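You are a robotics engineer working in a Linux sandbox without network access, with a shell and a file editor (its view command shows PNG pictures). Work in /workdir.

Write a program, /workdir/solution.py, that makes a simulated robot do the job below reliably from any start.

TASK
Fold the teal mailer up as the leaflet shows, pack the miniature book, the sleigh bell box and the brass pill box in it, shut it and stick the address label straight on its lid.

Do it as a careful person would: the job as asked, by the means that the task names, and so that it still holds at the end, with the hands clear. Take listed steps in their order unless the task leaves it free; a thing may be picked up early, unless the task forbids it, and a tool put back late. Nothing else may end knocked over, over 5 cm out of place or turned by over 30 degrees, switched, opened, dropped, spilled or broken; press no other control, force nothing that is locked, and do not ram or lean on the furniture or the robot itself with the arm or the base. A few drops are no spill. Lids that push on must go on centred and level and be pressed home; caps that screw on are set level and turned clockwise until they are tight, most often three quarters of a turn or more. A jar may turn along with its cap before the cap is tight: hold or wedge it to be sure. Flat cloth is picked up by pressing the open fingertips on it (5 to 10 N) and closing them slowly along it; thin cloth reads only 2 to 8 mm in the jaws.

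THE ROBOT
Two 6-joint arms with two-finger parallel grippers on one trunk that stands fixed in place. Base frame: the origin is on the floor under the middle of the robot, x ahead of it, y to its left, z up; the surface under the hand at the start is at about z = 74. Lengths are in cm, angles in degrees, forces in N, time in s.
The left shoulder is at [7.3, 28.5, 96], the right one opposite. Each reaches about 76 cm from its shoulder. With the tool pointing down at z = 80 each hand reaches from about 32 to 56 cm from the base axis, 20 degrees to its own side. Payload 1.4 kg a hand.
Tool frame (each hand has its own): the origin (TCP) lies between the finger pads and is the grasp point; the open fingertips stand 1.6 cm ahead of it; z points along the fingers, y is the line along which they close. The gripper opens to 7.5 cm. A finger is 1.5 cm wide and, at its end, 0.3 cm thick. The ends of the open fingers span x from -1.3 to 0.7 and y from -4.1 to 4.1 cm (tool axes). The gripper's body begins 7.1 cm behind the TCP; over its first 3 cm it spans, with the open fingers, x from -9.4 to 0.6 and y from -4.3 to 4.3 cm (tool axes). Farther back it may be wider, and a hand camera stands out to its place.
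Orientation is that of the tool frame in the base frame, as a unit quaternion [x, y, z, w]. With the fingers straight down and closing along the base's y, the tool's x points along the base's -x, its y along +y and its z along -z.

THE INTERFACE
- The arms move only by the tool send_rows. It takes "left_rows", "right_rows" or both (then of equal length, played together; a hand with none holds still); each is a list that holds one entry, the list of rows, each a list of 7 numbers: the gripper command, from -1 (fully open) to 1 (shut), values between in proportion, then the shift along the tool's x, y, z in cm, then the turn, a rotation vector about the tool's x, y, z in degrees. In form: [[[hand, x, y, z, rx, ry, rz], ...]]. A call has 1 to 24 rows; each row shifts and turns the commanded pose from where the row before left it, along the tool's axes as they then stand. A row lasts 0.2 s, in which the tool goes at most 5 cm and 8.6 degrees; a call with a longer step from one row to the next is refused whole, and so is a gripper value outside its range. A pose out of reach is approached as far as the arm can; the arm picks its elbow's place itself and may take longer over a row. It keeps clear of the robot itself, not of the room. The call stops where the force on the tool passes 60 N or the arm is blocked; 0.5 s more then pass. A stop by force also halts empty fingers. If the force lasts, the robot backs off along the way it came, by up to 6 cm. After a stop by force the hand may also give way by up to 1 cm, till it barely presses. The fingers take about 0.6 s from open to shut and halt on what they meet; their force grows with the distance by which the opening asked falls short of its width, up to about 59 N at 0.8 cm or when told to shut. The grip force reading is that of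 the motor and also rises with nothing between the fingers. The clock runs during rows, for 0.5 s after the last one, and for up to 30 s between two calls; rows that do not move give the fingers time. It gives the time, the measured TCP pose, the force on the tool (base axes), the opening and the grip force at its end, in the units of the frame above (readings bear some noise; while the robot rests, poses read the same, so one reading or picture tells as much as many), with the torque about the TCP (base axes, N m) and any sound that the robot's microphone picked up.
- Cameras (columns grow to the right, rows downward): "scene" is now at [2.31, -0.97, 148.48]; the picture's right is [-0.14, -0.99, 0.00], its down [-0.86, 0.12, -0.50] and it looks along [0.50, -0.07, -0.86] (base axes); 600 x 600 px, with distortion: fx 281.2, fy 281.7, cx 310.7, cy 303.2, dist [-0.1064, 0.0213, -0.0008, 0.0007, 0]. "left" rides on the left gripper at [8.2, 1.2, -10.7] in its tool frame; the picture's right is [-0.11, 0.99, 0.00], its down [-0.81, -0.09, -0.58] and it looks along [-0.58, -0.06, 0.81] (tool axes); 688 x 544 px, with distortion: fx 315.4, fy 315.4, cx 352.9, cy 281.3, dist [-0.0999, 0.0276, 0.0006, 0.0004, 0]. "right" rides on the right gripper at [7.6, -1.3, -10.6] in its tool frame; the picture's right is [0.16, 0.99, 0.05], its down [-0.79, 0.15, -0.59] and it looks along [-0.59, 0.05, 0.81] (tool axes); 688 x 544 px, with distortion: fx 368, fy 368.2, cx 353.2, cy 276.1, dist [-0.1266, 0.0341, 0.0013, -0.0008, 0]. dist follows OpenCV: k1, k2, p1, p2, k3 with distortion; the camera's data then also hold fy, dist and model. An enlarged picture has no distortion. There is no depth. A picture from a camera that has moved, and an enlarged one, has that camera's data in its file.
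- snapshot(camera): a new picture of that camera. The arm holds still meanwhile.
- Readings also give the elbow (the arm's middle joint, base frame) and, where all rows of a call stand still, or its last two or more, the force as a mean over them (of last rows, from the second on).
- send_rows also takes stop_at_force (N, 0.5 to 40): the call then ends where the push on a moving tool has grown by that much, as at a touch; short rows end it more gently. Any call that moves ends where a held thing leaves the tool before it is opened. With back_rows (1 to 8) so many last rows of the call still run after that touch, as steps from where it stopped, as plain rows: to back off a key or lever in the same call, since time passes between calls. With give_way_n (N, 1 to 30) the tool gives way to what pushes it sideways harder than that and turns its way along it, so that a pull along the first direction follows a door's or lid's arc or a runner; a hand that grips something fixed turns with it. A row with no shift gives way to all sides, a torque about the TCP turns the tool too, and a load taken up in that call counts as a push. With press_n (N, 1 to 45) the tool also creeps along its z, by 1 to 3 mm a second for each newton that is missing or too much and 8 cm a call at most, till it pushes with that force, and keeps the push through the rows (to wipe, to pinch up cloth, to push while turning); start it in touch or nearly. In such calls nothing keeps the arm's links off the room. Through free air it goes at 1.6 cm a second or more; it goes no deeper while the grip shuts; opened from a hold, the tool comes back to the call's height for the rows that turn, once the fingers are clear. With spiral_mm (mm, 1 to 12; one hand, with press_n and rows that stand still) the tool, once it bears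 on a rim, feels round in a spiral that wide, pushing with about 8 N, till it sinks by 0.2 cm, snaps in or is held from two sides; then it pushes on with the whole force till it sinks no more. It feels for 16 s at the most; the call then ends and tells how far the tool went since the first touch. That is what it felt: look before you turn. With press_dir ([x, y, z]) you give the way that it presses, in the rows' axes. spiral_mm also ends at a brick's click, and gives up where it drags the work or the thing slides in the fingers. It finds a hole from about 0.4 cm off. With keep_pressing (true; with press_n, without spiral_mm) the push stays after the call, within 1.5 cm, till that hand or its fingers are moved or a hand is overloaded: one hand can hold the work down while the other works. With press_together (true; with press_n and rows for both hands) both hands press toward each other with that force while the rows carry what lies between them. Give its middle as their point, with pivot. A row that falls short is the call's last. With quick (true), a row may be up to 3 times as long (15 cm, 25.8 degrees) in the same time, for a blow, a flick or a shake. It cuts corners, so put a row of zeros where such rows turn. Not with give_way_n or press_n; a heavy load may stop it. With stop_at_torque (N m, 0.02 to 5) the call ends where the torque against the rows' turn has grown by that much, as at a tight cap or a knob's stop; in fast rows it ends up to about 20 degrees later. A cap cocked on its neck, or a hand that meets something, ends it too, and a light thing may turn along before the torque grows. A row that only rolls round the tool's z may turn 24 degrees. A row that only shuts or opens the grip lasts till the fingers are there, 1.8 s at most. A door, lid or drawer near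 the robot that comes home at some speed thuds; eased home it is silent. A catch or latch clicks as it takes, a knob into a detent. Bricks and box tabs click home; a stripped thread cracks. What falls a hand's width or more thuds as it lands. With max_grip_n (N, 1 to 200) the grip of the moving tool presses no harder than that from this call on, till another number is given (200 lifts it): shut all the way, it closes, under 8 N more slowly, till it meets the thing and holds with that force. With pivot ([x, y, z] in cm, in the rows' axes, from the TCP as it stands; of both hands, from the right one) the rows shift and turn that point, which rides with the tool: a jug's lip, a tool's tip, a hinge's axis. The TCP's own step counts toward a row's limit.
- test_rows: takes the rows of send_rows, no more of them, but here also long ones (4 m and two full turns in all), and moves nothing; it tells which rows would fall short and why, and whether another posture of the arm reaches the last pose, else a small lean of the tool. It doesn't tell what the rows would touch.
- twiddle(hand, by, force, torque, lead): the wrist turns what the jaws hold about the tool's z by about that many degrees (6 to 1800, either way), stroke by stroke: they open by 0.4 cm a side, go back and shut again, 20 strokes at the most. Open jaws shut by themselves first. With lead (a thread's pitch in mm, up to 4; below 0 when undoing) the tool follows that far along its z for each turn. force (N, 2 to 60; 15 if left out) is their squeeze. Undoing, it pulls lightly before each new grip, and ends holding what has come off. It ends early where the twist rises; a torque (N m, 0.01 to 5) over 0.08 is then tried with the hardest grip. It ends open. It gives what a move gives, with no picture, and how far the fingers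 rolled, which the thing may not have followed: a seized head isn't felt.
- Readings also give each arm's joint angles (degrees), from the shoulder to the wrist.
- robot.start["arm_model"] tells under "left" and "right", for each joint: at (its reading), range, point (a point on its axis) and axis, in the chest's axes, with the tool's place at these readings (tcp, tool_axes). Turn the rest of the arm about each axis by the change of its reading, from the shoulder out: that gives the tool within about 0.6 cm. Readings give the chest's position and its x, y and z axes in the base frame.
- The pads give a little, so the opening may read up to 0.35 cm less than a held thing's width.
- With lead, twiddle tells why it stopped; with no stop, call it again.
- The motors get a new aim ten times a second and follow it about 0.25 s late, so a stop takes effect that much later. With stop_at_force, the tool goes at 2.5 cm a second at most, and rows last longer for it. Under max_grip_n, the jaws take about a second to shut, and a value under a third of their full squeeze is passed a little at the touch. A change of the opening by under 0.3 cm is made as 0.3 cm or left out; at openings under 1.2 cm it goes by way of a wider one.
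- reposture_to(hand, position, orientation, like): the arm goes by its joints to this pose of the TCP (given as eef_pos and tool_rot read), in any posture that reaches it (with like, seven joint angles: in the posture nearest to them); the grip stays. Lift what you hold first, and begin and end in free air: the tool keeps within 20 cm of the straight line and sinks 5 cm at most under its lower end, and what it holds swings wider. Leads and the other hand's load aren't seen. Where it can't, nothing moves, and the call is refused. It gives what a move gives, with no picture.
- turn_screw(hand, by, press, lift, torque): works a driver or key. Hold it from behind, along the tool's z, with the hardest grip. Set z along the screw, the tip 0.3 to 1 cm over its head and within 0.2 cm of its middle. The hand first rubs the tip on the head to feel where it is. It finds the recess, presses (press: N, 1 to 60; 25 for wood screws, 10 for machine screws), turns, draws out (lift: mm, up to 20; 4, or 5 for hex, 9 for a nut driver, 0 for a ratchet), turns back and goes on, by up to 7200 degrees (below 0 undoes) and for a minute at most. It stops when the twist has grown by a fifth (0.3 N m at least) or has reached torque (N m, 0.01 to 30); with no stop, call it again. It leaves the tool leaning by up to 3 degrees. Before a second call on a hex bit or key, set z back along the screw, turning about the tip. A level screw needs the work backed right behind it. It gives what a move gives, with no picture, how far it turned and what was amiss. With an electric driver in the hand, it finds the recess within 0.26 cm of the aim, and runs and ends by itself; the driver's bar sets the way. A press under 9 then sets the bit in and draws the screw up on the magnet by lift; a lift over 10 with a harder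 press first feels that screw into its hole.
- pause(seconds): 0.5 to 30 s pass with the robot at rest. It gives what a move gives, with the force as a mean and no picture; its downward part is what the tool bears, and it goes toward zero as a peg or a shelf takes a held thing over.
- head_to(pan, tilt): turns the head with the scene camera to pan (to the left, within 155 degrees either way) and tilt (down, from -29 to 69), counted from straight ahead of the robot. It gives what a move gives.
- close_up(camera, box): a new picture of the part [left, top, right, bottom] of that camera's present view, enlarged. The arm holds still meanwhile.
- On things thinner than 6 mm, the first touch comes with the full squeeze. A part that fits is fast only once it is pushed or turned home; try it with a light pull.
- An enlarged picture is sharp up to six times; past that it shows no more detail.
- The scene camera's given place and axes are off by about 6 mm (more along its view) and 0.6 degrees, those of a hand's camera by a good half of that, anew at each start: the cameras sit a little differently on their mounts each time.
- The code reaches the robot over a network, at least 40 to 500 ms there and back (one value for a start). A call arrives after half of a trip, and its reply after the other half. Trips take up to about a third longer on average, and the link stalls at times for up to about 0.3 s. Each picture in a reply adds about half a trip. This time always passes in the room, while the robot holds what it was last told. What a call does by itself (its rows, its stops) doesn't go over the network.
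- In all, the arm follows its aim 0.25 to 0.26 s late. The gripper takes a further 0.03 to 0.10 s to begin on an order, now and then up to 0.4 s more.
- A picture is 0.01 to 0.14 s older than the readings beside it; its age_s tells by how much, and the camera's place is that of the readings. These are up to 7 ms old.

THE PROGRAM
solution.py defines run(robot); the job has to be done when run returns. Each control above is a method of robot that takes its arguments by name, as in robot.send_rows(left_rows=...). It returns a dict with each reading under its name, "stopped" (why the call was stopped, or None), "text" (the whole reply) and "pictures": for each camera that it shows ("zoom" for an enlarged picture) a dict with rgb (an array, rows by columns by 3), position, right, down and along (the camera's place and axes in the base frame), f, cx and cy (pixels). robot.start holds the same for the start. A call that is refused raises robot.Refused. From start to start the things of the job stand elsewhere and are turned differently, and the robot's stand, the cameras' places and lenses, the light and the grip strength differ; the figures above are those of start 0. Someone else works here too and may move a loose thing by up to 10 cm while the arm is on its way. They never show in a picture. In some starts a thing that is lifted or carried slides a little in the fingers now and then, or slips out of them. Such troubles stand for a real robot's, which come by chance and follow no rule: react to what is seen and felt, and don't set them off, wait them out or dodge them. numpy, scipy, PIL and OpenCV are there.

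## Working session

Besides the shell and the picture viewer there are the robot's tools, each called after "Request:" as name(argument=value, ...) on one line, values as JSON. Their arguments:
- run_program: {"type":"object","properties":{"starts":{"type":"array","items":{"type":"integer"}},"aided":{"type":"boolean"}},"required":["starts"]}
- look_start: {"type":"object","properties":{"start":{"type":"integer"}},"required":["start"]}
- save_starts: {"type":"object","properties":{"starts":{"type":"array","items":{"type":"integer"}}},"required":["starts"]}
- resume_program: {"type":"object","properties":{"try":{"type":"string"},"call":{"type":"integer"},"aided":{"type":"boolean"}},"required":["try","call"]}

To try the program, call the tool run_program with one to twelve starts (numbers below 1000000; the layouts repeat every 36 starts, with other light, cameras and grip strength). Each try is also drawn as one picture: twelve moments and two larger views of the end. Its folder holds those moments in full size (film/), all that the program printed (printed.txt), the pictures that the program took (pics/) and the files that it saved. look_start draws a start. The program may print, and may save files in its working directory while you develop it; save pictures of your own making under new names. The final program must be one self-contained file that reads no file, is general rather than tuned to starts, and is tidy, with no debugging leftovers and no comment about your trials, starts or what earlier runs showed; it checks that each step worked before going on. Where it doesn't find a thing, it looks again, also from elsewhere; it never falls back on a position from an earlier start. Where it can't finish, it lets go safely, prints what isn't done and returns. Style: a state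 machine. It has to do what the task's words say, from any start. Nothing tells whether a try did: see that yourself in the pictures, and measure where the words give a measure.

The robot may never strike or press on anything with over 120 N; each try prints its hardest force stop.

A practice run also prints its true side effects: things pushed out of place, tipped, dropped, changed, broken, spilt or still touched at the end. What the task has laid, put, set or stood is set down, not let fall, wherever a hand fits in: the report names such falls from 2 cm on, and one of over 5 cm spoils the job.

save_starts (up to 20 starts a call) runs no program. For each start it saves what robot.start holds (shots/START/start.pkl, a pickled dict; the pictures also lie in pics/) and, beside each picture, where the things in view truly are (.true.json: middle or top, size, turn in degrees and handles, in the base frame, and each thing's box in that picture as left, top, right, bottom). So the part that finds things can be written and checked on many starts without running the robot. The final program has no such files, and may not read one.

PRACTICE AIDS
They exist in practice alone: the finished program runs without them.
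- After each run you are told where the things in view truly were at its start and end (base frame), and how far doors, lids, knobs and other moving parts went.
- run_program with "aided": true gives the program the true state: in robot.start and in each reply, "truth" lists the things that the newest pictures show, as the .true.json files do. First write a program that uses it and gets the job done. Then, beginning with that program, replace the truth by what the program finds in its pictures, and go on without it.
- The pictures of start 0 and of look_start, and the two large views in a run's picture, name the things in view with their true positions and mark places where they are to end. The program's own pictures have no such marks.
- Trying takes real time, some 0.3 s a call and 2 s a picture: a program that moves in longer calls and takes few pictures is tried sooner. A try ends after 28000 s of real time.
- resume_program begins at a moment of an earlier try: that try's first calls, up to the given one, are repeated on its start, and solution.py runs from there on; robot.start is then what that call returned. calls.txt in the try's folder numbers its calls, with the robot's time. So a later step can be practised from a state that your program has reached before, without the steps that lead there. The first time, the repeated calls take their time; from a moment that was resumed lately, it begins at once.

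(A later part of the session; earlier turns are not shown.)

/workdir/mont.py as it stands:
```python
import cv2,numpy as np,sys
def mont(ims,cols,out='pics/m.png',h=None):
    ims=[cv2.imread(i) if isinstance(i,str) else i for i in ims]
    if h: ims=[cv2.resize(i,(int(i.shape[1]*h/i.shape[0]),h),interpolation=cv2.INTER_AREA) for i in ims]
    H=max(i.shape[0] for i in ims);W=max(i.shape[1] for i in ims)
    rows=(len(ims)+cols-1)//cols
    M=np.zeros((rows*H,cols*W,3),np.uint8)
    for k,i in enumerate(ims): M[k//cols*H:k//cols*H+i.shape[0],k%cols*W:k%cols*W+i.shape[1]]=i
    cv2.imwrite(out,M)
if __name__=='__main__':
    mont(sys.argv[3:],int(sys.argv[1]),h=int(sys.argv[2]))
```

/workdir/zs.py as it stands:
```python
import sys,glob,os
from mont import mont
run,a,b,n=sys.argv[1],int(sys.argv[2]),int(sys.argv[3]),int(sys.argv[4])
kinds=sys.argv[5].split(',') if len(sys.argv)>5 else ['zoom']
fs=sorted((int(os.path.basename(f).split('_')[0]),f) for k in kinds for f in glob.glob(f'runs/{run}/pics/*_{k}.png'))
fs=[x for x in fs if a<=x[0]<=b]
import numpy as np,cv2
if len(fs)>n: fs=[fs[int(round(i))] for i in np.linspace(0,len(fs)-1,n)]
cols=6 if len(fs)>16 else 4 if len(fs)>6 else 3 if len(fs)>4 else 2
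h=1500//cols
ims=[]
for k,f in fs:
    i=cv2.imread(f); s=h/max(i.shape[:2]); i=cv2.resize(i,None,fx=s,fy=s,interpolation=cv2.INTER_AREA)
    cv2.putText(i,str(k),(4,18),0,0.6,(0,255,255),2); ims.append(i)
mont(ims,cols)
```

```bash
cd /workdir; cat src/d_rig.py src/f_job.py
```

```text
# ---- Arms and their moves --------------------------------------------------------------------------------------------

class Trouble(Exception):
    """A step of the job cannot be carried out."""


OPEN = 7.5
FRICTION_LAG = np.array([0.14, 0.33, 0.27, 0.2, 0.3, 0.3])
JOINT_STIFFNESS = np.array([78.0, 78.0, 78.0, 11.0, 11.0, 11.0])
LONGEST_LEAD = 21.0
# Spots of the hand in its tool frame.
TIP, FLANK, PALM = np.array([(0.1, 0.0, 1.6), (-1.6, 0.0, 0.9), (0.6, 0.0, -7.1)])
MID_POSTURE = np.array([0.0, 30.0, 100.0, 35.0, 0.0, 0.0])
# Spreads of an arm's errors: joint zeros, gains and bends, swivel play, link lengths, base, camera aim.
ARM_SPREAD = np.repeat([2.5, 0.25, 0.2, 0.15, 0.23, 0.9, 0.8, 0.3], [6, 6, 6, 1, 4, 3, 3, 3])


class Boxes:
    """Obstacles, each given by a frame and the corners that it bounds."""

    def __init__(self, boxes):
        self.frames = np.array([inv(frame) for frame, _ in boxes])
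        self.low, self.high = (np.array([[bound(corners, 0)] for _, corners in boxes]) for bound in (np.min, np.max))

    def gaps(self, points):
        """Each point's distance from the nearest box, negative inside."""
        local = points @ self.frames[:, :3, :3].transpose(0, 2, 1) + self.frames[:, None, :3, 3]
        beyond = np.maximum(self.low - local, local - self.high)
        return (np.linalg.norm(np.maximum(beyond, 0), axis=2) + np.minimum(beyond.max(2), 0)).min(0)


CHEST = Boxes([(np.eye(4), block((-12, 15), (-42, 42), (79, 84))), (np.eye(4), block((-12, 10), (-7, 7), (84, 150))),
               *((pose(p=(6, y, 84)), block((-5, 5), (-5, 5), (0, 16))) for y in (-30, 30))])
# Shifts of the hand at the start and at the end of a swing.
DETOURS = sorted(product((0 * Z, 8 * Z, 15 * Z, 8 * X, 8 * Z - 7 * X), repeat=2), key=lambda pair: np.abs(pair).sum())

# A hand's pose, its opening (None keeps it) and the force in newtons that its fingertips exert there.
Station = namedtuple("Station", "pose opening push", defaults=(None, (0.0, 0.0, 0.0)))


class Arm:
    """An arm's readings and command, and the calibration that links them to the hand's true pose."""

    def __init__(self, start, name):
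        self.name, self.side = name, 1 if name == "right" else -1
        self.kinematics = Kinematics(start, name)
        self.read(start)
        self.command, self.grip, self.adrift = self.reading, self.opening, True
        self.given_mount = inv(self.reading) @ Picture(start["pictures"][name]).T
        self.camera_at = self.given_mount[:3, 3]
        self.errors, self.lead = np.zeros(len(ARM_SPREAD)), np.zeros(6)
        self.sightings = []
        self.aim, self.push = self.pose(), np.zeros(3)

    def read(self, reply):
        self.reading = pose(Rotation.from_quat(reply[self.name + "_tool_rot"]).as_matrix(),
                            reply[self.name + "_eef_pos"])
        self.opening = reply[self.name + "_opening"]

    def mount(self):
        return pose(self.given_mount[:3, :3] @ turn(self.errors[29:], 1.0), self.camera_at)

    def model(self, q, play, slopes=False):
        """The true tool pose at these joint readings, and if asked how it changes with the errors."""
        e = self.errors
        swing = (q - MID_POSTURE - [35 * self.side, 0, 0, 0, 0, 0]) / [50, 50, 50, 50, 50, 80]
        T, points, axes = self.kinematics.chain(
            q + e[:6] + e[6:12] * swing + e[12:18] * swing ** 2 + np.eye(6)[0] * e[18] * play)
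        links = np.diff(points[:5], axis=0) / self.kinematics.lengths[:, None]
        T = twist(e[23:29], points[0]) @ pose(p=e[19:23] @ links) @ T
        if not slopes:
            return T
        camera = T @ self.mount()
        joints = np.c_[np.radians(np.cross(axes, camera[:3, 3] - points)), axes]
        base = np.c_[np.radians(np.cross(np.eye(3), camera[:3, 3] - points[0])), np.eye(3)]
        return T, np.vstack([joints, joints * swing[:, None], joints * swing[:, None] ** 2, joints[0] * play,
                             np.c_[links, 0 * links], np.eye(6)[:3], base,
                             np.c_[np.zeros((3, 3)), camera[:3, :3].T]]).T

    def play(self):
        return self.lead[0] / FRICTION_LAG[0]

    def at(self, q):
        return self.model(q, self.play())

    def pose(self):
        return self.at(self.kinematics.solve(self.reading)[0])

    def joints_for(self, T):
        """The joint readings at which the hand truly has this pose, and their spare range."""
        q, spare = self.kinematics.solve(T)
        for _ in range(3):
            q, spare = self.kinematics.solve(self.kinematics.chain(q + self.errors[:6])[0]
                                             @ inv(self.model(q, self.play())) @ T, self.errors[:6])
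        return q, spare

    def within_reach(self, T, spot=TIP, spare=3.0, most=20):
        """The pose, leaned toward the shoulder and rolled about a spot of the hand as far as the joints need."""
        point = apply(T, spot)
        axis = unit(np.cross(point - self.kinematics.base, Z))
        for lean in range(most):
            option = about(point, axis, lean) @ T
            q, left = self.joints_for(option)
            excess = abs(q[5]) + spare + 0.5 - self.kinematics.range[5, 1]
            if 0 < excess < 15:
                option = option @ about(spot, Z, -excess * np.sign(q[5]))
                left = self.joints_for(option)[1]
            if left >= spare:
                return option
        return T

    def give(self, q, spot=TIP):
        """By how many degrees each joint yields to a newton at a spot of the hand, along each axis."""
        T, points, axes = self.kinematics.chain(q)
        return np.degrees(np.cross(axes, apply(T, spot) - points) / 100 / JOINT_STIFFNESS[:, None])

    def hardest_push(self, T):
        """The downward force at a pose beyond which the command leads so far that the arm counts as blocked."""
        q = self.joints_for(T)[0]
        return LONGEST_LEAD / apart(self.at(q), self.at(q - self.give(q) @ Z))[0]

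    def pushing(self):
        """The force that the fingertips exert, from how far the joints lag behind their command."""
        q, wanted = (self.kinematics.solve(T)[0] for T in (self.reading, self.command))
        return np.linalg.lstsq(self.give(q), wanted - self.lead - q, rcond=None)[0]

    def solids(self):
        """Convex hulls around the arm; the first five, the gripper, show in its own camera."""
        T, half = self.pose(), self.opening / 2
        parts = [block((-9.7, 0.9), (-4.6, 4.6), (-10.5, -6.8))]
        for s in (-1, 1):
            parts += [np.vstack([block((-0.6, 0.8), (half - 0.15, half + 0.45), (1.75,)),
                                 block((-6.5, 0.9), (half - 0.15, half + 2.2), (-4.4,))]) * [1, s, 1],
                      block((-9.6, 0.9), (half - 0.15, half + 2.4), (-7, -4.2)) * [1, s, 1]]
        parts += [block((-8, -1), (-3.5, 3.5), (-20, -10)),
                  np.vstack([block((-1, 0), (-1.2, 1.2), (-13, -10)),
                             self.camera_at + block((-2, 3), (-2.3, 2.3), (-3.5, 1))])]
        joints, cube = self.kinematics.chain(self.kinematics.solve(T)[0])[1], block(*[(-4, 4)] * 3)
        return [apply(T, part) for part in parts] + [np.vstack([a + cube, b + cube])
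                                                     for a, b in zip(joints[1:4], joints[2:5])]

    def gaps(self, q, opening, obstacles):
        """About how many cm a posture keeps from the joints' ends, and each part from the chest and obstacles."""
        def balls(T, joints, axes):
            return np.vstack([joints[2:5], (joints[2] + joints[3]) / 2, joints[4] - 5 * axes[4], apply(T, parts)])

        parts = np.vstack([self.camera_at, block((-8, -4.4, -1), (-3.5, 3.5), (-8,)),
                           *(block((x,), (-opening / 2, opening / 2), (z,)) for x, z in ((-1.5, -3), (0, 1)))])
        radii = np.repeat([4, 2, 0.6], [5, 9, 2])
        true = balls(self.at(q), *self.kinematics.chain(q + self.errors[:6])[1:])
        chest = np.minimum(CHEST.gaps(true), CHEST.gaps(balls(*self.kinematics.chain(q)))) - 1.5
        nearest = np.minimum(obstacles.gaps(true), chest)
        return np.r_[((self.kinematics.range - q[:, None]) * [-1, 1]).min() / 3, nearest - radii]

    def room(self, T, obstacles):
        """The least of those gaps at a pose, the fingers' apart."""
        q, spare = self.joints_for(T)
        return min(spare / 3, self.gaps(q, OPEN, obstacles)[:-4].min())

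    def camera_room(self, station):
        """How far the camera keeps from the chest in the pose that is commanded to get a station's push."""
        q = self.joints_for(station.pose)[0]
        return CHEST.gaps(apply(self.kinematics.chain(q + self.give(q) @ station.push)[0], [self.camera_at]))[0] - 4

    def way(self, end, opening, obstacles, speed):
        """Postures, a row apart, that lead to an end posture directly or else by the freest detour."""
        start, best = self.joints_for(self.aim)[0], None
        wanted = np.minimum(np.minimum(self.gaps(start, opening, obstacles), self.gaps(end, opening, obstacles)), 2.5)
        for first, last in DETOURS:
            marks = [start, *(self.joints_for(pose(p=shift) @ self.at(q))[0]
                              for shift, q in ((first, start), (last, end)) if np.any(shift)), end]
            postures = []
            for a, b in zip(marks, marks[1:]):
                poses = [self.at(q) for q in np.linspace(a, b, 5)]
                rows = 4 * max(max(np.divide(apart(A, B), (0.2 * speed, 7.6))) for A, B in zip(poses, poses[1:]))
                postures += [*np.linspace(a, b, max(1, math.ceil(rows)) + 1)[1:]]
            lack = max((wanted - self.gaps(q, opening, obstacles)).max() for q in postures)
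            if best is None or lack < best[0] - 0.3:
                best = lack, postures
            if best[0] < 0.6:
                break
        log('way', self.name, best[0], first, last) if best[0] > .6 else 0
        return best[1]

    def calibrate(self):
        """Fits the errors to the camera poses that were measured against the mailer."""
        for _ in range(5):
            H, g = np.diag(ARM_SPREAD ** -2.0), -self.errors / ARM_SPREAD ** 2
            for q, play, seen, spread in self.sightings:
                T, J = self.model(q, play, slopes=True)
                camera = T @ self.mount()
                miss = np.r_[seen[:3, 3] - camera[:3, 3], rotvec(seen @ inv(camera))]
                weight = np.linalg.inv(spread + 0.08 ** 2 * np.eye(6))
                H, g = H + J.T @ weight @ J, g + J.T @ weight @ miss
            self.errors = self.errors + np.linalg.solve(H, g)


class Rig:
    """Moves the hands along paths of true poses and takes pictures."""

    def __init__(self, robot):
        self.robot = robot
        self.left, self.right = (Arm(robot.start, name) for name in HANDS)
        self.arms = {-1: self.left, 1: self.right}
        self.scene_mount = np.eye(4)
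        self.clicks = 0

    def take(self, reply):
        for arm in self.arms.values():
            arm.read(reply)
        self.clicks += reply["text"].count("click")
        return reply

    def wait(self, seconds=0.5):
        self.take(self.robot.pause(seconds=seconds))

    def move(self, paths, speed=10.0, bearing=TIP, **options):
        """Leads hands through their stations or plain poses, all in step; bearing is the spot that pushes."""
        tracks = {arm: [Station(arm.aim, arm.grip, arm.push)] for arm in paths}
        for stations in zip(*paths.values()):
            legs = {}
            for arm, station in zip(paths, stations):
                start, (T, opening, push) = tracks[arm][-1], station if isinstance(station, tuple) else Station(station)
                legs[arm] = (start, Station(T, start.opening if opening is None else opening, np.array(push, float)))
            rows = max(max(np.divide((*apart(a.pose, b.pose), np.linalg.norm(a.push - b.push)),
                                     (0.2 * speed, min(7.0, 2.5 + 0.5 * speed), 2.5))) for a, b in legs.values())
            rows = max(1, math.ceil(rows - 0.02))
            for arm, (a, b) in legs.items():
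                tracks[arm] += [Station(between(a.pose, b.pose, share), a.opening + share * (b.opening - a.opening),
                                        a.push + share * (b.push - a.push)) for share in np.arange(1, rows + 1) / rows]
        return self.follow({arm: track[1:] for arm, track in tracks.items()}, bearing, **options)

    def follow(self, tracks, bearing=TIP, **options):
        """Sends tracks of stations that lie a row apart, once all of them are known to be within reach."""
        tracks = {arm: [Station(arm.within_reach(T), *rest) for T, *rest in track] for arm, track in tracks.items()}
        joints = {arm: [arm.joints_for(T) for T, _, _ in [Station(arm.aim)] + track] for arm, track in tracks.items()}
        for arm, postures in joints.items():
            worst = min(postures[1:], key=lambda posture: posture[1])
            if worst[1] < 0.5:
                raise Trouble(f"the {arm.name} hand cannot reach along its path (joints {worst[0].round()})")
        first = 0
        while first < len(next(iter(tracks.values()))):
            rows = {arm.name + "_rows": [[self.row(arm, track[k], joints[arm][k][0], joints[arm][k + 1][0], bearing)
                                          for k in range(first, min(first + 24, len(track)))]]
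                    for arm, track in tracks.items()}
            idle = {arm: arm.reading for arm in self.arms.values() if arm not in tracks}
            reply = self.take(self.robot.send_rows(**rows, **options))
            # A thing that leaves the fingers, or a pose that is barely missed, only interrupts the move.
            hitch = re.search(r"row (\d+).*(held thing left|short by 0\.\d cm and [0-3]\.)", reply["text"])
            first += int(hitch[1]) if hitch else 24
            if reply["stopped"] or "out of reach" in reply["text"]:
                # A stop sets the commanded poses of both hands to the measured ones.
                for arm in self.arms.values() if reply["stopped"] else tracks:
                    arm.command, arm.adrift = idle.get(arm, arm.reading), True
                    if not hitch:
                        arm.aim, arm.push = arm.pose(), np.zeros(3)
                if not hitch:
                    raise Trouble(f"a move was cut short ({reply['stopped'] or 'out of reach'})")
                for arm in idle:
                    self.follow({arm: [Station(arm.aim, arm.grip, arm.push)] * 2})

    def anchor(self, arm):
        """Gives a resting arm its commanded pose anew, since a stopped call leaves that pose in doubt."""
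        self.take(self.robot.reposture_to(hand=arm.name, position=arm.command[:3, 3].tolist(),
                                          orientation=Rotation.from_matrix(arm.command[:3, :3]).as_quat().tolist()))
        arm.adrift = False

    @staticmethod
    def row(arm, station, before, after, bearing):
        """The row for one step; each joint's command leads by what friction and the push hold it back."""
        arm.aim, arm.grip, arm.push = station
        arm.lead = np.clip(arm.lead + after - before, -FRICTION_LAG, FRICTION_LAG)
        command = arm.kinematics.chain(after + arm.lead + arm.give(after, bearing) @ arm.push)[0]
        step = inv(arm.command) @ command
        shift, spin = step[:3, 3], rotvec(step)
        share = 1 / max(1.0, np.linalg.norm(shift) / 4.9, np.linalg.norm(spin) / 8.5)
        arm.command = arm.command @ pose(turn(spin, share), shift * share)
        return [float(v) for v in (np.clip(1 - 2 * arm.grip / OPEN, -1, 1), *shift * share, *spin * share)]

    def picture(self, arm=None, box=None):
        """A picture from a hand's camera or the head's, with the camera's calibrated pose."""
        name = arm.name if arm else "scene"
        if box is None:
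            picture = Picture(self.robot.snapshot(camera=name)["pictures"][name])
        else:
            picture = Picture(self.robot.close_up(camera=name, box=[int(v) for v in box])["pictures"]["zoom"])
        picture.arm = arm
        if arm:
            arm.reading = picture.T @ inv(arm.given_mount)
            picture.T = arm.pose() @ arm.mount()
        else:
            picture.T = picture.T @ self.scene_mount
        for other in self.arms.values():
            picture.hide(other.solids()[:5] if other is arm else other.solids())
        return picture


# ---- Looking and calibrating -----------------------------------------------------------------------------------------

def hand(lean=(0, 0), heading=0.0):
    """Fingers down with the gripper's bulge toward the heading, the top leaning by degrees toward (x, y)."""
    return turn([-lean[1], lean[0], 0], 1.0) @ turn(Z, heading) @ DOWN


def tip_at(point, R, spot=TIP):
    """The tool pose that puts a spot of the hand at a point."""
    return pose(R, point - R @ spot)


def backed(station, distance):
    """A station drawn back along the fingers."""
    return Station(station.pose @ pose(p=-distance * Z), station.opening)


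def raised(station, height):
    return Station(pose(p=height * Z) @ station.pose, station.opening)


TABLE = block((-200, 200), (-200, 200), (-10, 0))
# Where a hand looks at the blank from: shift from its middle, lean and heading, as for the right hand.
VIEWS = (((0, 0, 14), (-10, -5), 20), ((-6, -6, 10), (0, 0), -20), ((-9, -10, 8), (-20, -20), -50),
         ((6, -10, 7), (-5, 10), 0), ((12, 0, 12), (-25, -10), 30), ((3, 7, 6), (-10, -25), 60),
         ((-5, 6, 10), (10, -20), 95), ((-12, 0, 6), (-25, 0), 120), ((-6, -8, 6), (15, -10), 80),
         ((-10, -3, 7), (0, -35), 10))


class Bench:
    """What the robot knows of its work, and the moves and looks that all steps share."""

    def __init__(self, robot):
        self.rig = Rig(robot)
        self.arms = self.rig.arms
        self.scene = self.mailer = self.label = None
        self.table, self.fixtures, self.seated, self.attempt = 74.0, {}, set(), 0

    def obstacles(self, arm=None, place=None):
        """The table, the mailer at its own or another place, what stands around and, for an arm, the other hand."""
        boxes = [(pose(p=self.table * Z), TABLE), *self.fixtures.values()]
        if self.mailer:
            place = self.mailer.T if place is None else place
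            boxes += zip((place @ T for T in folded(self.mailer.angles).values()), OUTLINES)
        if arm:
            other = self.arms[-arm.side]
            boxes += [(other.aim, block((-10, 1.5), (-5.5, 5.5), (-21, -4))),
                      (other.aim, other.camera_at + block((-8, 3), (-3, 3), (-3, 3)))]
        return Boxes(boxes)

    def swing(self, goals, speed=18.0):
        """Brings hands to their stations or plain poses through free air."""
        ways = {}
        for arm, goal in goals.items():
            T, grip, _ = goal if isinstance(goal, Station) else Station(goal)
            grip = arm.grip if grip is None else grip
            end, spare = arm.joints_for(arm.within_reach(T))
            if spare < 0.5:
                raise Trouble(f"the {arm.name} hand cannot reach its station (joints {end.round()})")
            ways[arm] = [Station(arm.at(q), grip, np.zeros(3)) for q in arm.way(end, grip, self.obstacles(arm), speed)]
        rows = max(map(len, ways.values()))
        self.rig.follow({arm: way + way[-1:] * (rows - len(way)) for arm, way in ways.items()})

    def rest(self, *arms):
        """Takes hands up and aside, out of the head's view."""
        self.swing({arm: pose(hand((-15, 10 * arm.side)), (28, -47 * arm.side, 103)) for arm in arms})
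        for arm in arms:
            if arm.adrift:
                log('anchor', arm.name, arm.reading[:3, 3])
                self.rig.anchor(arm)
                log('anchored', arm.reading[:3, 3])

    def overview(self):
        """An enlarged picture of the mailer from the head."""
        pixels = self.scene.project(np.vstack([*map(apply, self.mailer.places(), OUTLINES)]))
        middle, half = (pixels.min(0) + pixels.max(0)) / 2, np.ptp(pixels, axis=0).max() / 2 + 18
        return self.rig.picture(box=np.clip([*middle - half, *middle + half], 0, len(self.scene.rgb)))

    def springy(self):
        """Ranges for the bent creases that no rolled side wall locks."""
        locked = {name for s in self.seated for name in NAMES
                  if name in ("front", "back") or name[0] != "wing" and name[1] == s}
        return {name: (0.3 * angle, 92 if name[0] == "outer" else angle + 30)
                for name, angle in self.mailer.angles.items() if angle > 15 and name not in locked}

    def look(self, ranges=(), slide=1.5, arms=()):
        """Measures the mailer's place and angles anew; ranges bound the creases that may have moved.

        After a poor match it searches the table, and then allows for creases that have sprung back. It gives the
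        pictures that it took last.
        """
        T, angles, results = self.mailer.T, self.mailer.angles, []
        for sprung, lost in product(({}, self.springy()), (False, True)):
            self.mailer.T, self.mailer.angles = T, dict(angles)
            if lost:
                search_mailer(self.mailer, self.rig.picture(), 16, range(-48, 49, 8))
            pictures = [self.overview(), *map(self.rig.picture, arms)]
            expected, matched = track_mailer(self.mailer, pictures, 4 if sprung else slide, sprung | dict(ranges))
            log('tipshift', *[self.mailer.T[:3, :3].T @ (apply(p.T @ inv(p.arm.mount()), TIP) - apply(p.arm.pose(), TIP)) for p in pictures[1:]]) if arms else 0
            log('LOOK', self.mailer.T[:2, 3].round(1), round(rotvec(self.mailer.T)[2], 1), fmt({k: self.mailer.angles[k] for k in [*sprung, *ranges]}, -1), f'{matched.sum()}/{expected.sum():.0f}', *[f'{nm(n)}:{b}/{a:.0f}' for n, a, b in zip(NAMES, expected, matched) if n in ranges and b < .5 * a], '| true', truth_text())
            merit = matched.sum() - (0.3 if sprung else 0.2) * expected.sum()
            results.append((merit, self.mailer.T, self.mailer.angles))
            if matched.sum() >= 0.6 * expected.sum():
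                return pictures
        merit, self.mailer.T, self.mailer.angles = max(results, key=lambda result: result[0])
        if merit < 0:
            self.mailer.T, self.mailer.angles = T, angles
            raise Trouble("the mailer is lost from sight")
        return pictures

    def turn_head(self, pan, tilt):
        self.rig.take(self.rig.robot.head_to(pan=pan, tilt=tilt))
        self.scene = self.rig.picture()

    def find_blank(self):
        """Finds the flat blank, and by its known shape the table's height and the head camera's aim."""
        self.rest(*self.arms.values())
        self.turn_head(*((0, 62), (20, 55), (-20, 55))[self.attempt % 3])
        mailer = Mailer(pose(p=(42, 0, self.table)))
        if search_mailer(mailer, self.scene, 32, range(0, 360, 8)) < 0.45:
            return False
        self.mailer = mailer
        view = self.overview()
        given = view.T
        expected, matched, _ = fit_mailer(mailer, [view], 3.0, {}, [(1.5, 0.7)], (2.5, 1.5, 0.8, 0.4, 0.2))
        shift = pose(p=given[:3, 3] - view.T[:3, 3])
        mailer.T = shift @ mailer.T
        log('blank', mailer.T[:3, 3], rotvec(mailer.T)[2], matched.sum(), expected.sum(), truth_text())
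        if matched.sum() < 0.4 * expected.sum():
            return False
        self.table, self.rig.scene_mount = mailer.T[2, 3], inv(given) @ shift @ view.T
        return True

    def find_label(self, picture):
        """Finds the label on its feeder in a picture from the head."""
        rough, _ = match_label(picture, pose(p=(42, 28, self.table + FEEDER_HIGH)), 36, 0.4, range(-180, 1, 10))
        self.label, match = match_label(picture, rough, 2, 0.2, range(0, 360, 3))
        self.fixtures["feeder"] = self.label, np.vstack([FEEDER, LABEL])
        log('label', self.label[:3, 3], rotvec(self.label)[2], match, true_of('address label'))
        return match > 0.33

    def survey(self):
        """Finds what stands around the blank: the label's feeder, the tray and the open carton."""
        if self.attempt:
            self.turn_head(*((12, 58), (-12, 58), (0, 52))[self.attempt % 3])
            self.look()
        self.scene = picture = self.rig.picture()
        tops = [find_thing(picture, thing, pose(p=(42, -30, self.table + 2)), 34, 0.25) for thing in THINGS]
        middles = [found[0][:2, 3] for found in tops if found]
        if len(middles) < 2:
            return False
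        self.fixtures["tray"] = find_tray(picture, pose(p=(*np.mean(middles, 0), self.table)))
        T, match = find_carton(picture, pose(p=(64, 34, self.table)))
        if match > 0.25:
            self.fixtures["carton"] = T, CARTON * (1.07, 1.09, 1)
        log({k: (T[:2, 3].round(1), round(rotvec(T)[2])) for k, (T, _) in self.fixtures.items()}, match, true_of('order tray'))
        return self.find_label(picture)

    def sight(self, arm, slack=1.5, reaches=()):
        """Refines an arm's calibration by its camera's view of the mailer, whose angles may be off by some degrees."""
        self.rig.wait()
        picture = self.rig.picture(arm)
        expected, matched, spread = fit_mailer(self.mailer, [picture], 0.0, dict.fromkeys(NAMES[1:], slack),
                                               [(2.0, 5.0)], (*reaches, 0.8, 0.4, 0.2, 0.2))
        log(arm.name, int(expected.sum()), matched.sum(), 'miss', picture.T[:3, 3] - (arm.pose() @ arm.mount())[:3, 3]); before = apply(arm.pose(), TIP)
        if matched.sum() > max(80, 0.4 * expected.sum()):
            arm.sightings.append((arm.kinematics.solve(arm.reading)[0], arm.play(), picture.T, spread[-6:, -6:]))
            arm.calibrate()
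            arm.aim = arm.pose()
        log('sight', arm.name, int(expected.sum()), matched.sum(), apply(picture.T @ inv(arm.mount()), TIP) - before, apply(arm.pose(), TIP) - before) if slack else 0
        return picture

    def calibrate(self, s):
        """Looks at the blank from many poses with one hand and fits that arm's errors."""
        arm, pictures, place = self.arms[s], [], self.mailer.T
        arm.sightings, arm.errors, arm.camera_at = [], 0 * arm.errors, arm.given_mount[:3, 3]
        arm.aim, obstacles = arm.pose(), self.obstacles()
        for shift, lean, heading in VIEWS:
            middle = apply(place, (0, 5, 0)) + np.multiply(shift, (1, s, 1))
            turns = [hand(np.multiply(lean, (1, s)), s * heading * share) for share in (1, 0.6)]
            views = [arm.within_reach(pose(R, middle + extra), TIP, 6, 50)
                     for extra in (0, 4 * X, 5 * Z, 9 * X, 5 * (X + Z + s * Y), 14 * X) for R in turns]
            with suppress(Trouble):
                self.swing({arm: Station(max(views, key=lambda T: min(arm.room(T, obstacles), 3)), OPEN)})
            pictures.append(self.sight(arm, 0.0, (4.0, 3.0, 2.0) * (len(arm.sightings) < 2) + (1.5,)))
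        for _ in range(3):
            arm.camera_at = sight_fingertips(arm, pictures)
            arm.calibrate()
        log(len(arm.sightings), 'camera', arm.camera_at - arm.given_mount[:3, 3], 'zeros', arm.errors[:6].round(1))
        self.rest(arm)
        self.look()
        return len(arm.sightings) >= 6 and apart(place, self.mailer.T)[0] < 0.4
```

```bash
cd /workdir; ls runs/133_start224/pics | grep png | tr '\n' ' '; python3 zs.py 133_start224 230 560 30
```

```text
000_left.png 000_right.png 000_scene.png 006_scene.png 007_zoom.png 008_scene.png 012_left.png 015_left.png 019_left.png 023_left.png 026_left.png 030_left.png 034_left.png 038_left.png 041_left.png 045_left.png 048_zoom.png 052_right.png 055_right.png 059_right.png 063_right.png 066_right.png 070_right.png 073_right.png 077_right.png 081_right.png 085_right.png 087_zoom.png 088_zoom.png 106_zoom.png 107_zoom.png 110_zoom.png 113_left.png 135_zoom.png 136_right.png 141_zoom.png 144_left.png 165_zoom.png 167_zoom.png 169_left.png 177_right.png 189_zoom.png 190_zoom.png 192_zoom.png 194_left.png 210_zoom.png 212_left.png 227_zoom.png 228_zoom.png 229_zoom.png 239_zoom.png 241_zoom.png 243_left.png 264_zoom.png 265_zoom.png 266_zoom.png 267_zoom.png 269_zoom.png 271_right.png 291_zoom.png 292_zoom.png 293_zoom.png 309_zoom.png 310_zoom.png 311_zoom.png 315_zoom.png 316_left.png 317_right.png 319_zoom.png 320_left.png 321_right.png 327_zoom.png 367_zoom.png 368_scene.png 369_zoom.png 370_zoom.png 371_zoom.png 372_zoom.png 381_zoom.png 383_zoom.png 385_right.png 405_zoom.png 406_zoom.png 415_zoom.png 416_zoom.png 431_zoom.png 432_scene.png 433_zoom.png 434_zoom.png 435_scene.png 436_zoom.png 438_zoom.png 440_right.png 449_zoom.png 472_zoom.png 474_zoom.png 483_zoom.png 484_zoom.png 485_zoom.png 486_scene.png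 487_zoom.png 488_scene.png 489_zoom.png 490_scene.png 493_right.png 505_zoom.png 506_zoom.png 507_zoom.png 508_zoom.png 509_scene.png 512_right.png 524_zoom.png 525_zoom.png 526_zoom.png 527_zoom.png 528_scene.png 531_right.png 543_zoom.png 544_zoom.png 545_zoom.png 546_zoom.png 548_zoom.png 550_left.png 571_zoom.png 572_zoom.png 574_zoom.png 576_left.png 595_zoom.png 596_zoom.png 598_zoom.png 600_left.png 614_zoom.png 615_zoom.png 617_zoom.png 619_left.png 632_zoom.png 633_zoom.png 635_zoom.png 637_left.png 651_zoom.png 652_zoom.png 654_zoom.png 656_left.png 669_zoom.png 670_zoom.png 672_zoom.png 674_left.png 688_zoom.png 689_zoom.png 691_zoom.png 693_right.png 712_zoom.png 713_zoom.png 715_zoom.png 717_left.png 730_zoom.png 736_zoom.png 737_scene.png 738_zoom.png 739_zoom.png 740_scene.png 741_zoom.png 747_zoom.png 748_scene.png 749_zoom.png 750_zoom.png 751_scene.png 752_zoom.png 758_zoom.png 764_zoom.png 770_zoom.png 776_zoom.png 783_zoom.png 789_zoom.png 790_scene.png 791_zoom.png 792_zoom.png 793_scene.png 794_zoom.png 
```

View /workdir/pics/m.png

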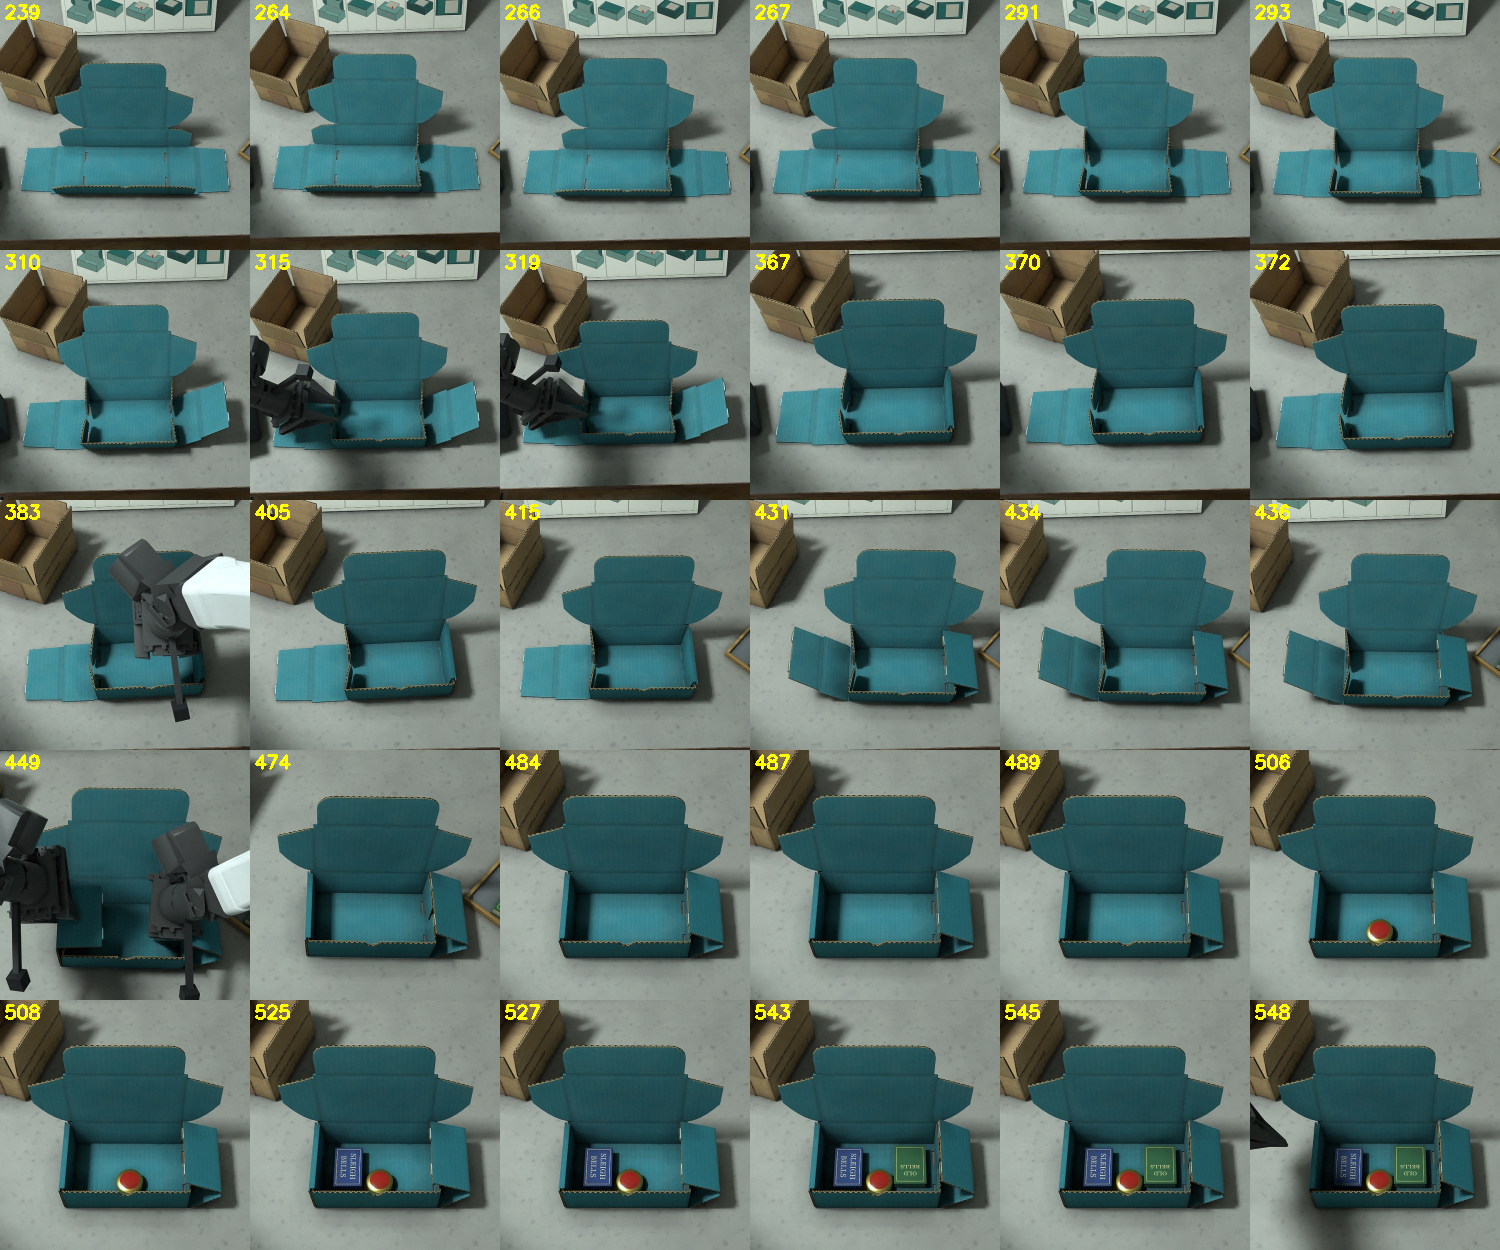

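```bash
cd /workdir; R=runs/133_start224/pics; python3 mont.py 3 500 $R/319_zoom.png $R/321_right.png $R/327_zoom.png $R/367_zoom.png $R/385_right.png $R/415_zoom.png; sed -n 300,345p runs/133_start224/calls.txt | tr '\n' ';'
```

```text
300 669.0 s send_rows;301 672.4 s send_rows;302 676.1 s send_rows;303 678.2 s send_rows;304 679.4 s send_rows;305 680.5 s send_rows;306 684.0 s send_rows;307 687.8 s send_rows;308 690.3 s send_rows;309 693.2 s send_rows;310 698.8 s send_rows;311 703.2 s send_rows;312 704.2 s reposture_to;313 707.9 s send_rows;314 712.1 s send_rows;315 713.0 s reposture_to;316 713.3 s close_up;317 713.8 s snapshot;318 714.2 s close_up;319 714.8 s close_up;320 718.7 s close_up;321 719.3 s close_up;322 724.5 s send_rows;323 726.6 s send_rows;324 728.4 s send_rows;325 730.2 s send_rows;326 731.5 s send_rows;327 734.1 s send_rows;328 737.1 s send_rows;329 741.5 s send_rows;330 741.7 s close_up;331 745.8 s send_rows;332 746.0 s close_up;333 747.5 s pause;334 747.7 s snapshot;335 749.6 s send_rows;336 751.1 s send_rows;337 752.7 s send_rows;338 755.0 s send_rows;339 758.6 s send_rows;340 760.4 s send_rows;341 762.8 s send_rows;342 768.5 s pause;343 771.6 s send_rows;344 773.6 s send_rows;345 775.4 s send_rows;
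```

View /workdir/pics/m.png

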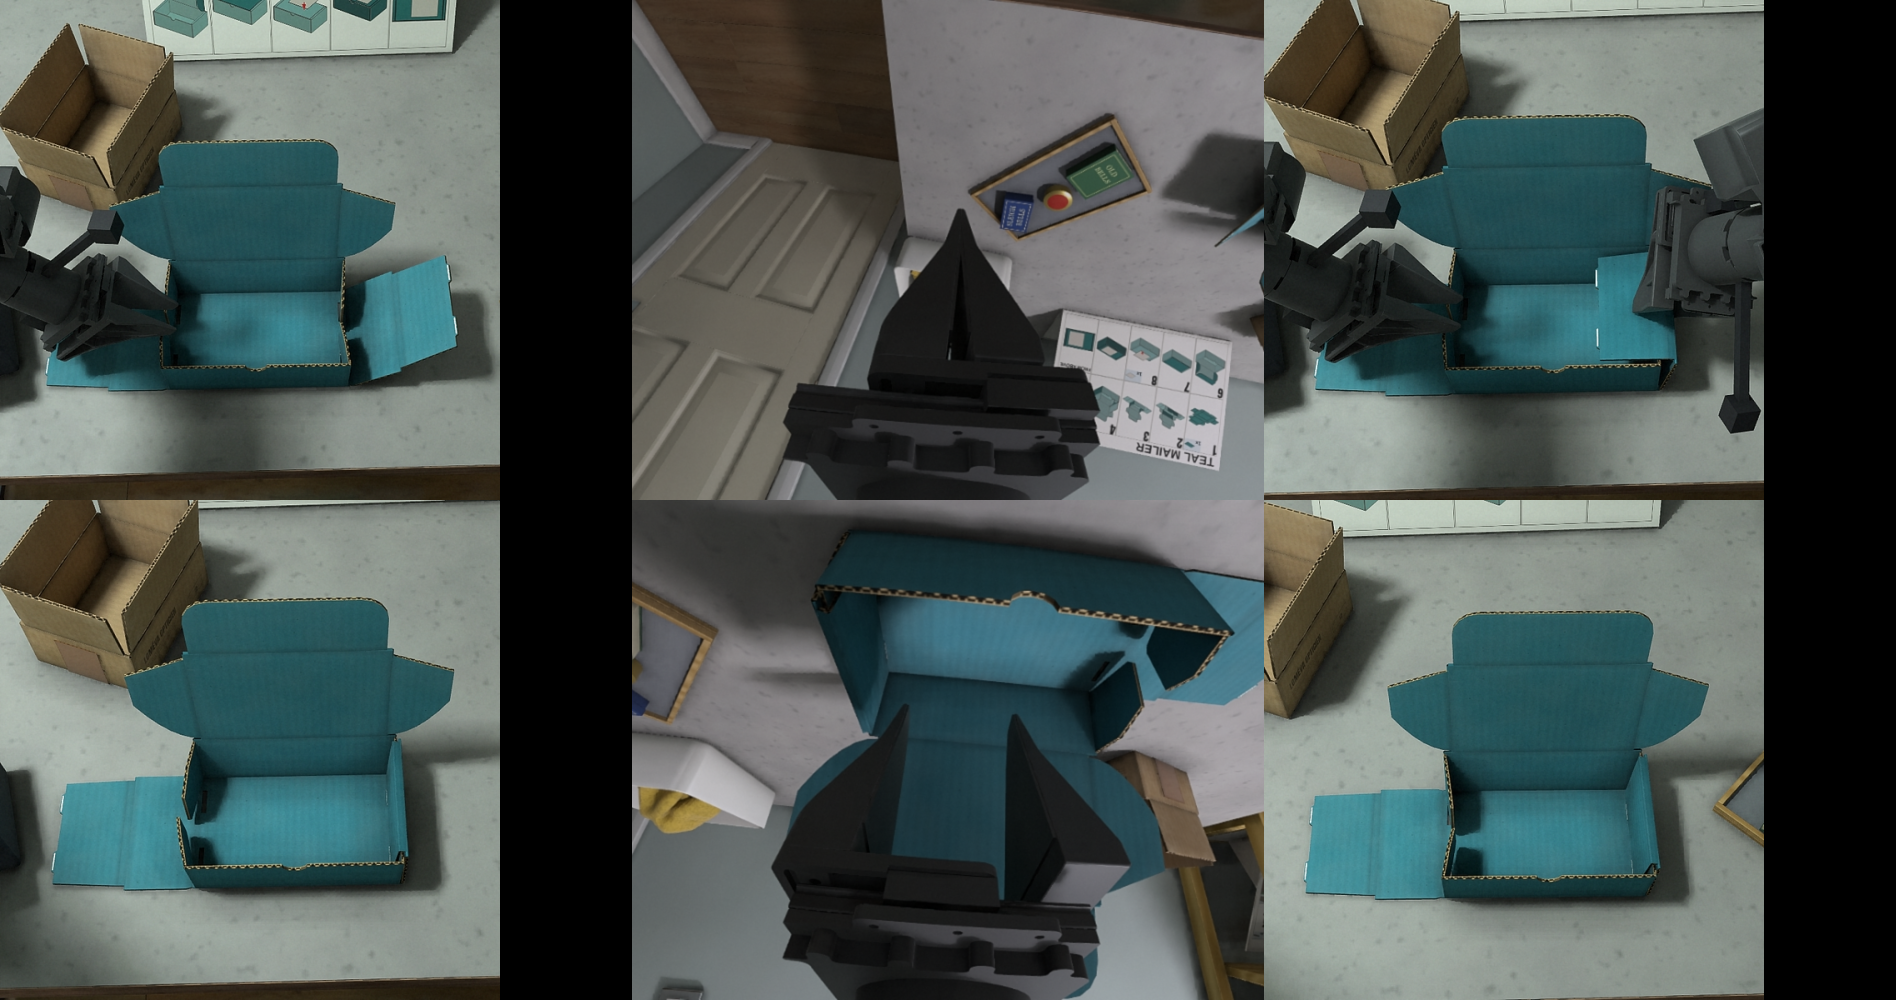

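```bash
cd /workdir; grep -h "clicks" runs/*/log.txt | awk '{for(i=1;i<=NF;i++) if($i=="clicks") print $(i+1)}' | sort | uniq -c; for f in $(grep -l "clicks [013]" runs/1[0-3]*/log.txt runs/09*/log.txt); do echo == $f; grep -A3 "clicks [013]" $f | cut -c1-260; done | head -90; python3 - <<'E'
import cv2
ims=[cv2.imread(f'runs/133_start224/pics/{n}_zoom.png') for n in (319,367,415)]
print([i.shape for i in ims])
import numpy as np
out=[]
for i,(x,y) in zip(ims,((0.68,0.65),(0.78,0.62),(0.76,0.65))):
    h,w=i.shape[:2]; c=i[int((y-.2)*h):int((y+.2)*h),int((x-.12)*w):int((x+.12)*w)]
    out.append(cv2.resize(c,(480,800),interpolation=cv2.INTER_CUBIC))
cv2.imwrite('pics/m.png',np.clip(np.hstack(out)*1.6,0,255).astype('uint8'))
E
```

```text
     47 0
    159 2
== runs/105_start20/log.txt
[351] clicks 0
[352] STATE make room for the right side 
[353] LOOK [42.7  4.7] -89.4  267/509 | true  @42.9,3.8,-90
[353] goal [42.65  3.72] -90.0
--
[399] clicks 0
[400] STATE make room for the right side 
[401] LOOK [42.6  4.7] -89.4  269/512 | true  @42.9,3.8,-90
[401] goal [42.63  3.72] -90.0
== runs/111_start34/log.txt
[414] clicks 0
[415] STATE make room for the right side 
[416] LOOK [ 41.8 -12.2] -89.2  262/525 | true Or=52 Tr=41 Ir=70 Wr=7 @42.3,-12.3,-90
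[416] goal [ 41.83 -12.  ] -90.0
== runs/115_start0/log.txt
[407] clicks 0
[408] STATE make room for the left side 
[409] LOOK [41.7 -8.9] -90.8  456/514 | true  @41.5,-9.5,-91
[409] goal [41.66 -8.92] -90.0
--
[450] clicks 0
[451] STATE make room for the left side 
[452] LOOK [41.7 -8.8] -90.7  464/514 | true  @41.5,-9.5,-91
[452] goal [41.68 -8.91] -90.0
== runs/115_start1/log.txt
[372] clicks 0
[373] STATE make room for the right side 
[374] LOOK [40.4 -2.7] -90.4  250/489 | true Or=52 Tr=33 Ir=69 FEr=99 Wr=6 @40.7,-2.6,-91
[374] goal [40.5  -2.74] -90.0
--
[423] clicks 0
[424] STATE make room for the right side 
[425] LOOK [40.5 -2.7] -90.2  268/520 | true Or=52 Tr=34 Ir=69 FEr=99 Wr=6 @40.8,-2.7,-90
[425] goal [40.5  -2.76] -90.0
--
[474] clicks 0
[475] STATE make room for the right side 
[476] LOOK [40.6 -2.8] -89.9  271/533 | true Or=51 Tr=34 Ir=69 FEr=99 Wr=6 @40.8,-2.8,-90
[476] goal [40.55 -2.83] -90.0
--
[525] clicks 0
[527] END cpu 49.33
== runs/115_start11/log.txt
[438] clicks 0
[439] STATE make room for the left side 
[440] LOOK [40.9  4. ] -89.7  391/435 | true Ol=52 Tl=48 Il=62 @40.9,3.7,-90
[440] goal [40.87  4.  ] -90.0
== runs/115_start13/log.txt
[393] clicks 0
[394] STATE make room for the left side 
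[395] LOOK [39.4  0.8] -89.2  440/515 | true Tl=36 Il=66 @39.0,0.8,-89
[395] goal [40.5  0.9] -90.0
--
[436] clicks 0
[437] STATE make room for the left side 
[438] LOOK [39.5  0.8] -87.1  454/527 | true Tl=36 Il=69 @39.1,0.7,-87
[438] goal [40.5  1. ] -90.0
== runs/115_start16/log.txt
[402] clicks 0
[403] STATE make room for the right side 
[404] LOOK [40.1 -5. ] -90.2  450/521 | true Tr=70 Ir=108 Wr=3 @40.0,-4.2,-90
[404] goal [40.5 -6. ] -90.0
--
[448] clicks 0
[449] STATE make room for the right side 
[450] LOOK [40.1 -5.1] -89.9  276/526 | true Or=52 Tr=44 Ir=66 FEr=98 Wr=3 @40.1,-4.2,-90
[450] goal [40.5 -6. ] -90.0
--
[499] clicks 0
[500] STATE make room for the right side 
[501] LOOK [40.2 -5.1] -89.7  276/524 | true Or=52 Tr=45 Ir=66 FEr=98 Wr=3 @40.1,-4.2,-90
[501] goal [40.5 -6. ] -90.0
--
[550] clicks 0
[552] END cpu 48.25
== runs/115_start5/log.txt
[350] clicks 0
[351] STATE make room for the right side 
[352] LOOK [42.3  7.2] -89.8  267/502 | true  @42.1,7.5,-90
[352] goal [42.29  7.25] -90.0
--
[401] clicks 0
[402] STATE make room for the right side 
[403] LOOK [42.3  6.4] -89.6  269/503 | true FEl=97 @42.1,6.7,-90
[403] goal [42.29  7.42] -90.0
--
[452] clicks 0
[453] STATE make room for the right side 
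[454] LOOK [42.1  5.5] -90.7  269/503 | true FEl=97 @41.9,5.7,-91
[(600, 600, 3), (600, 600, 3), (600, 600, 3)]
```

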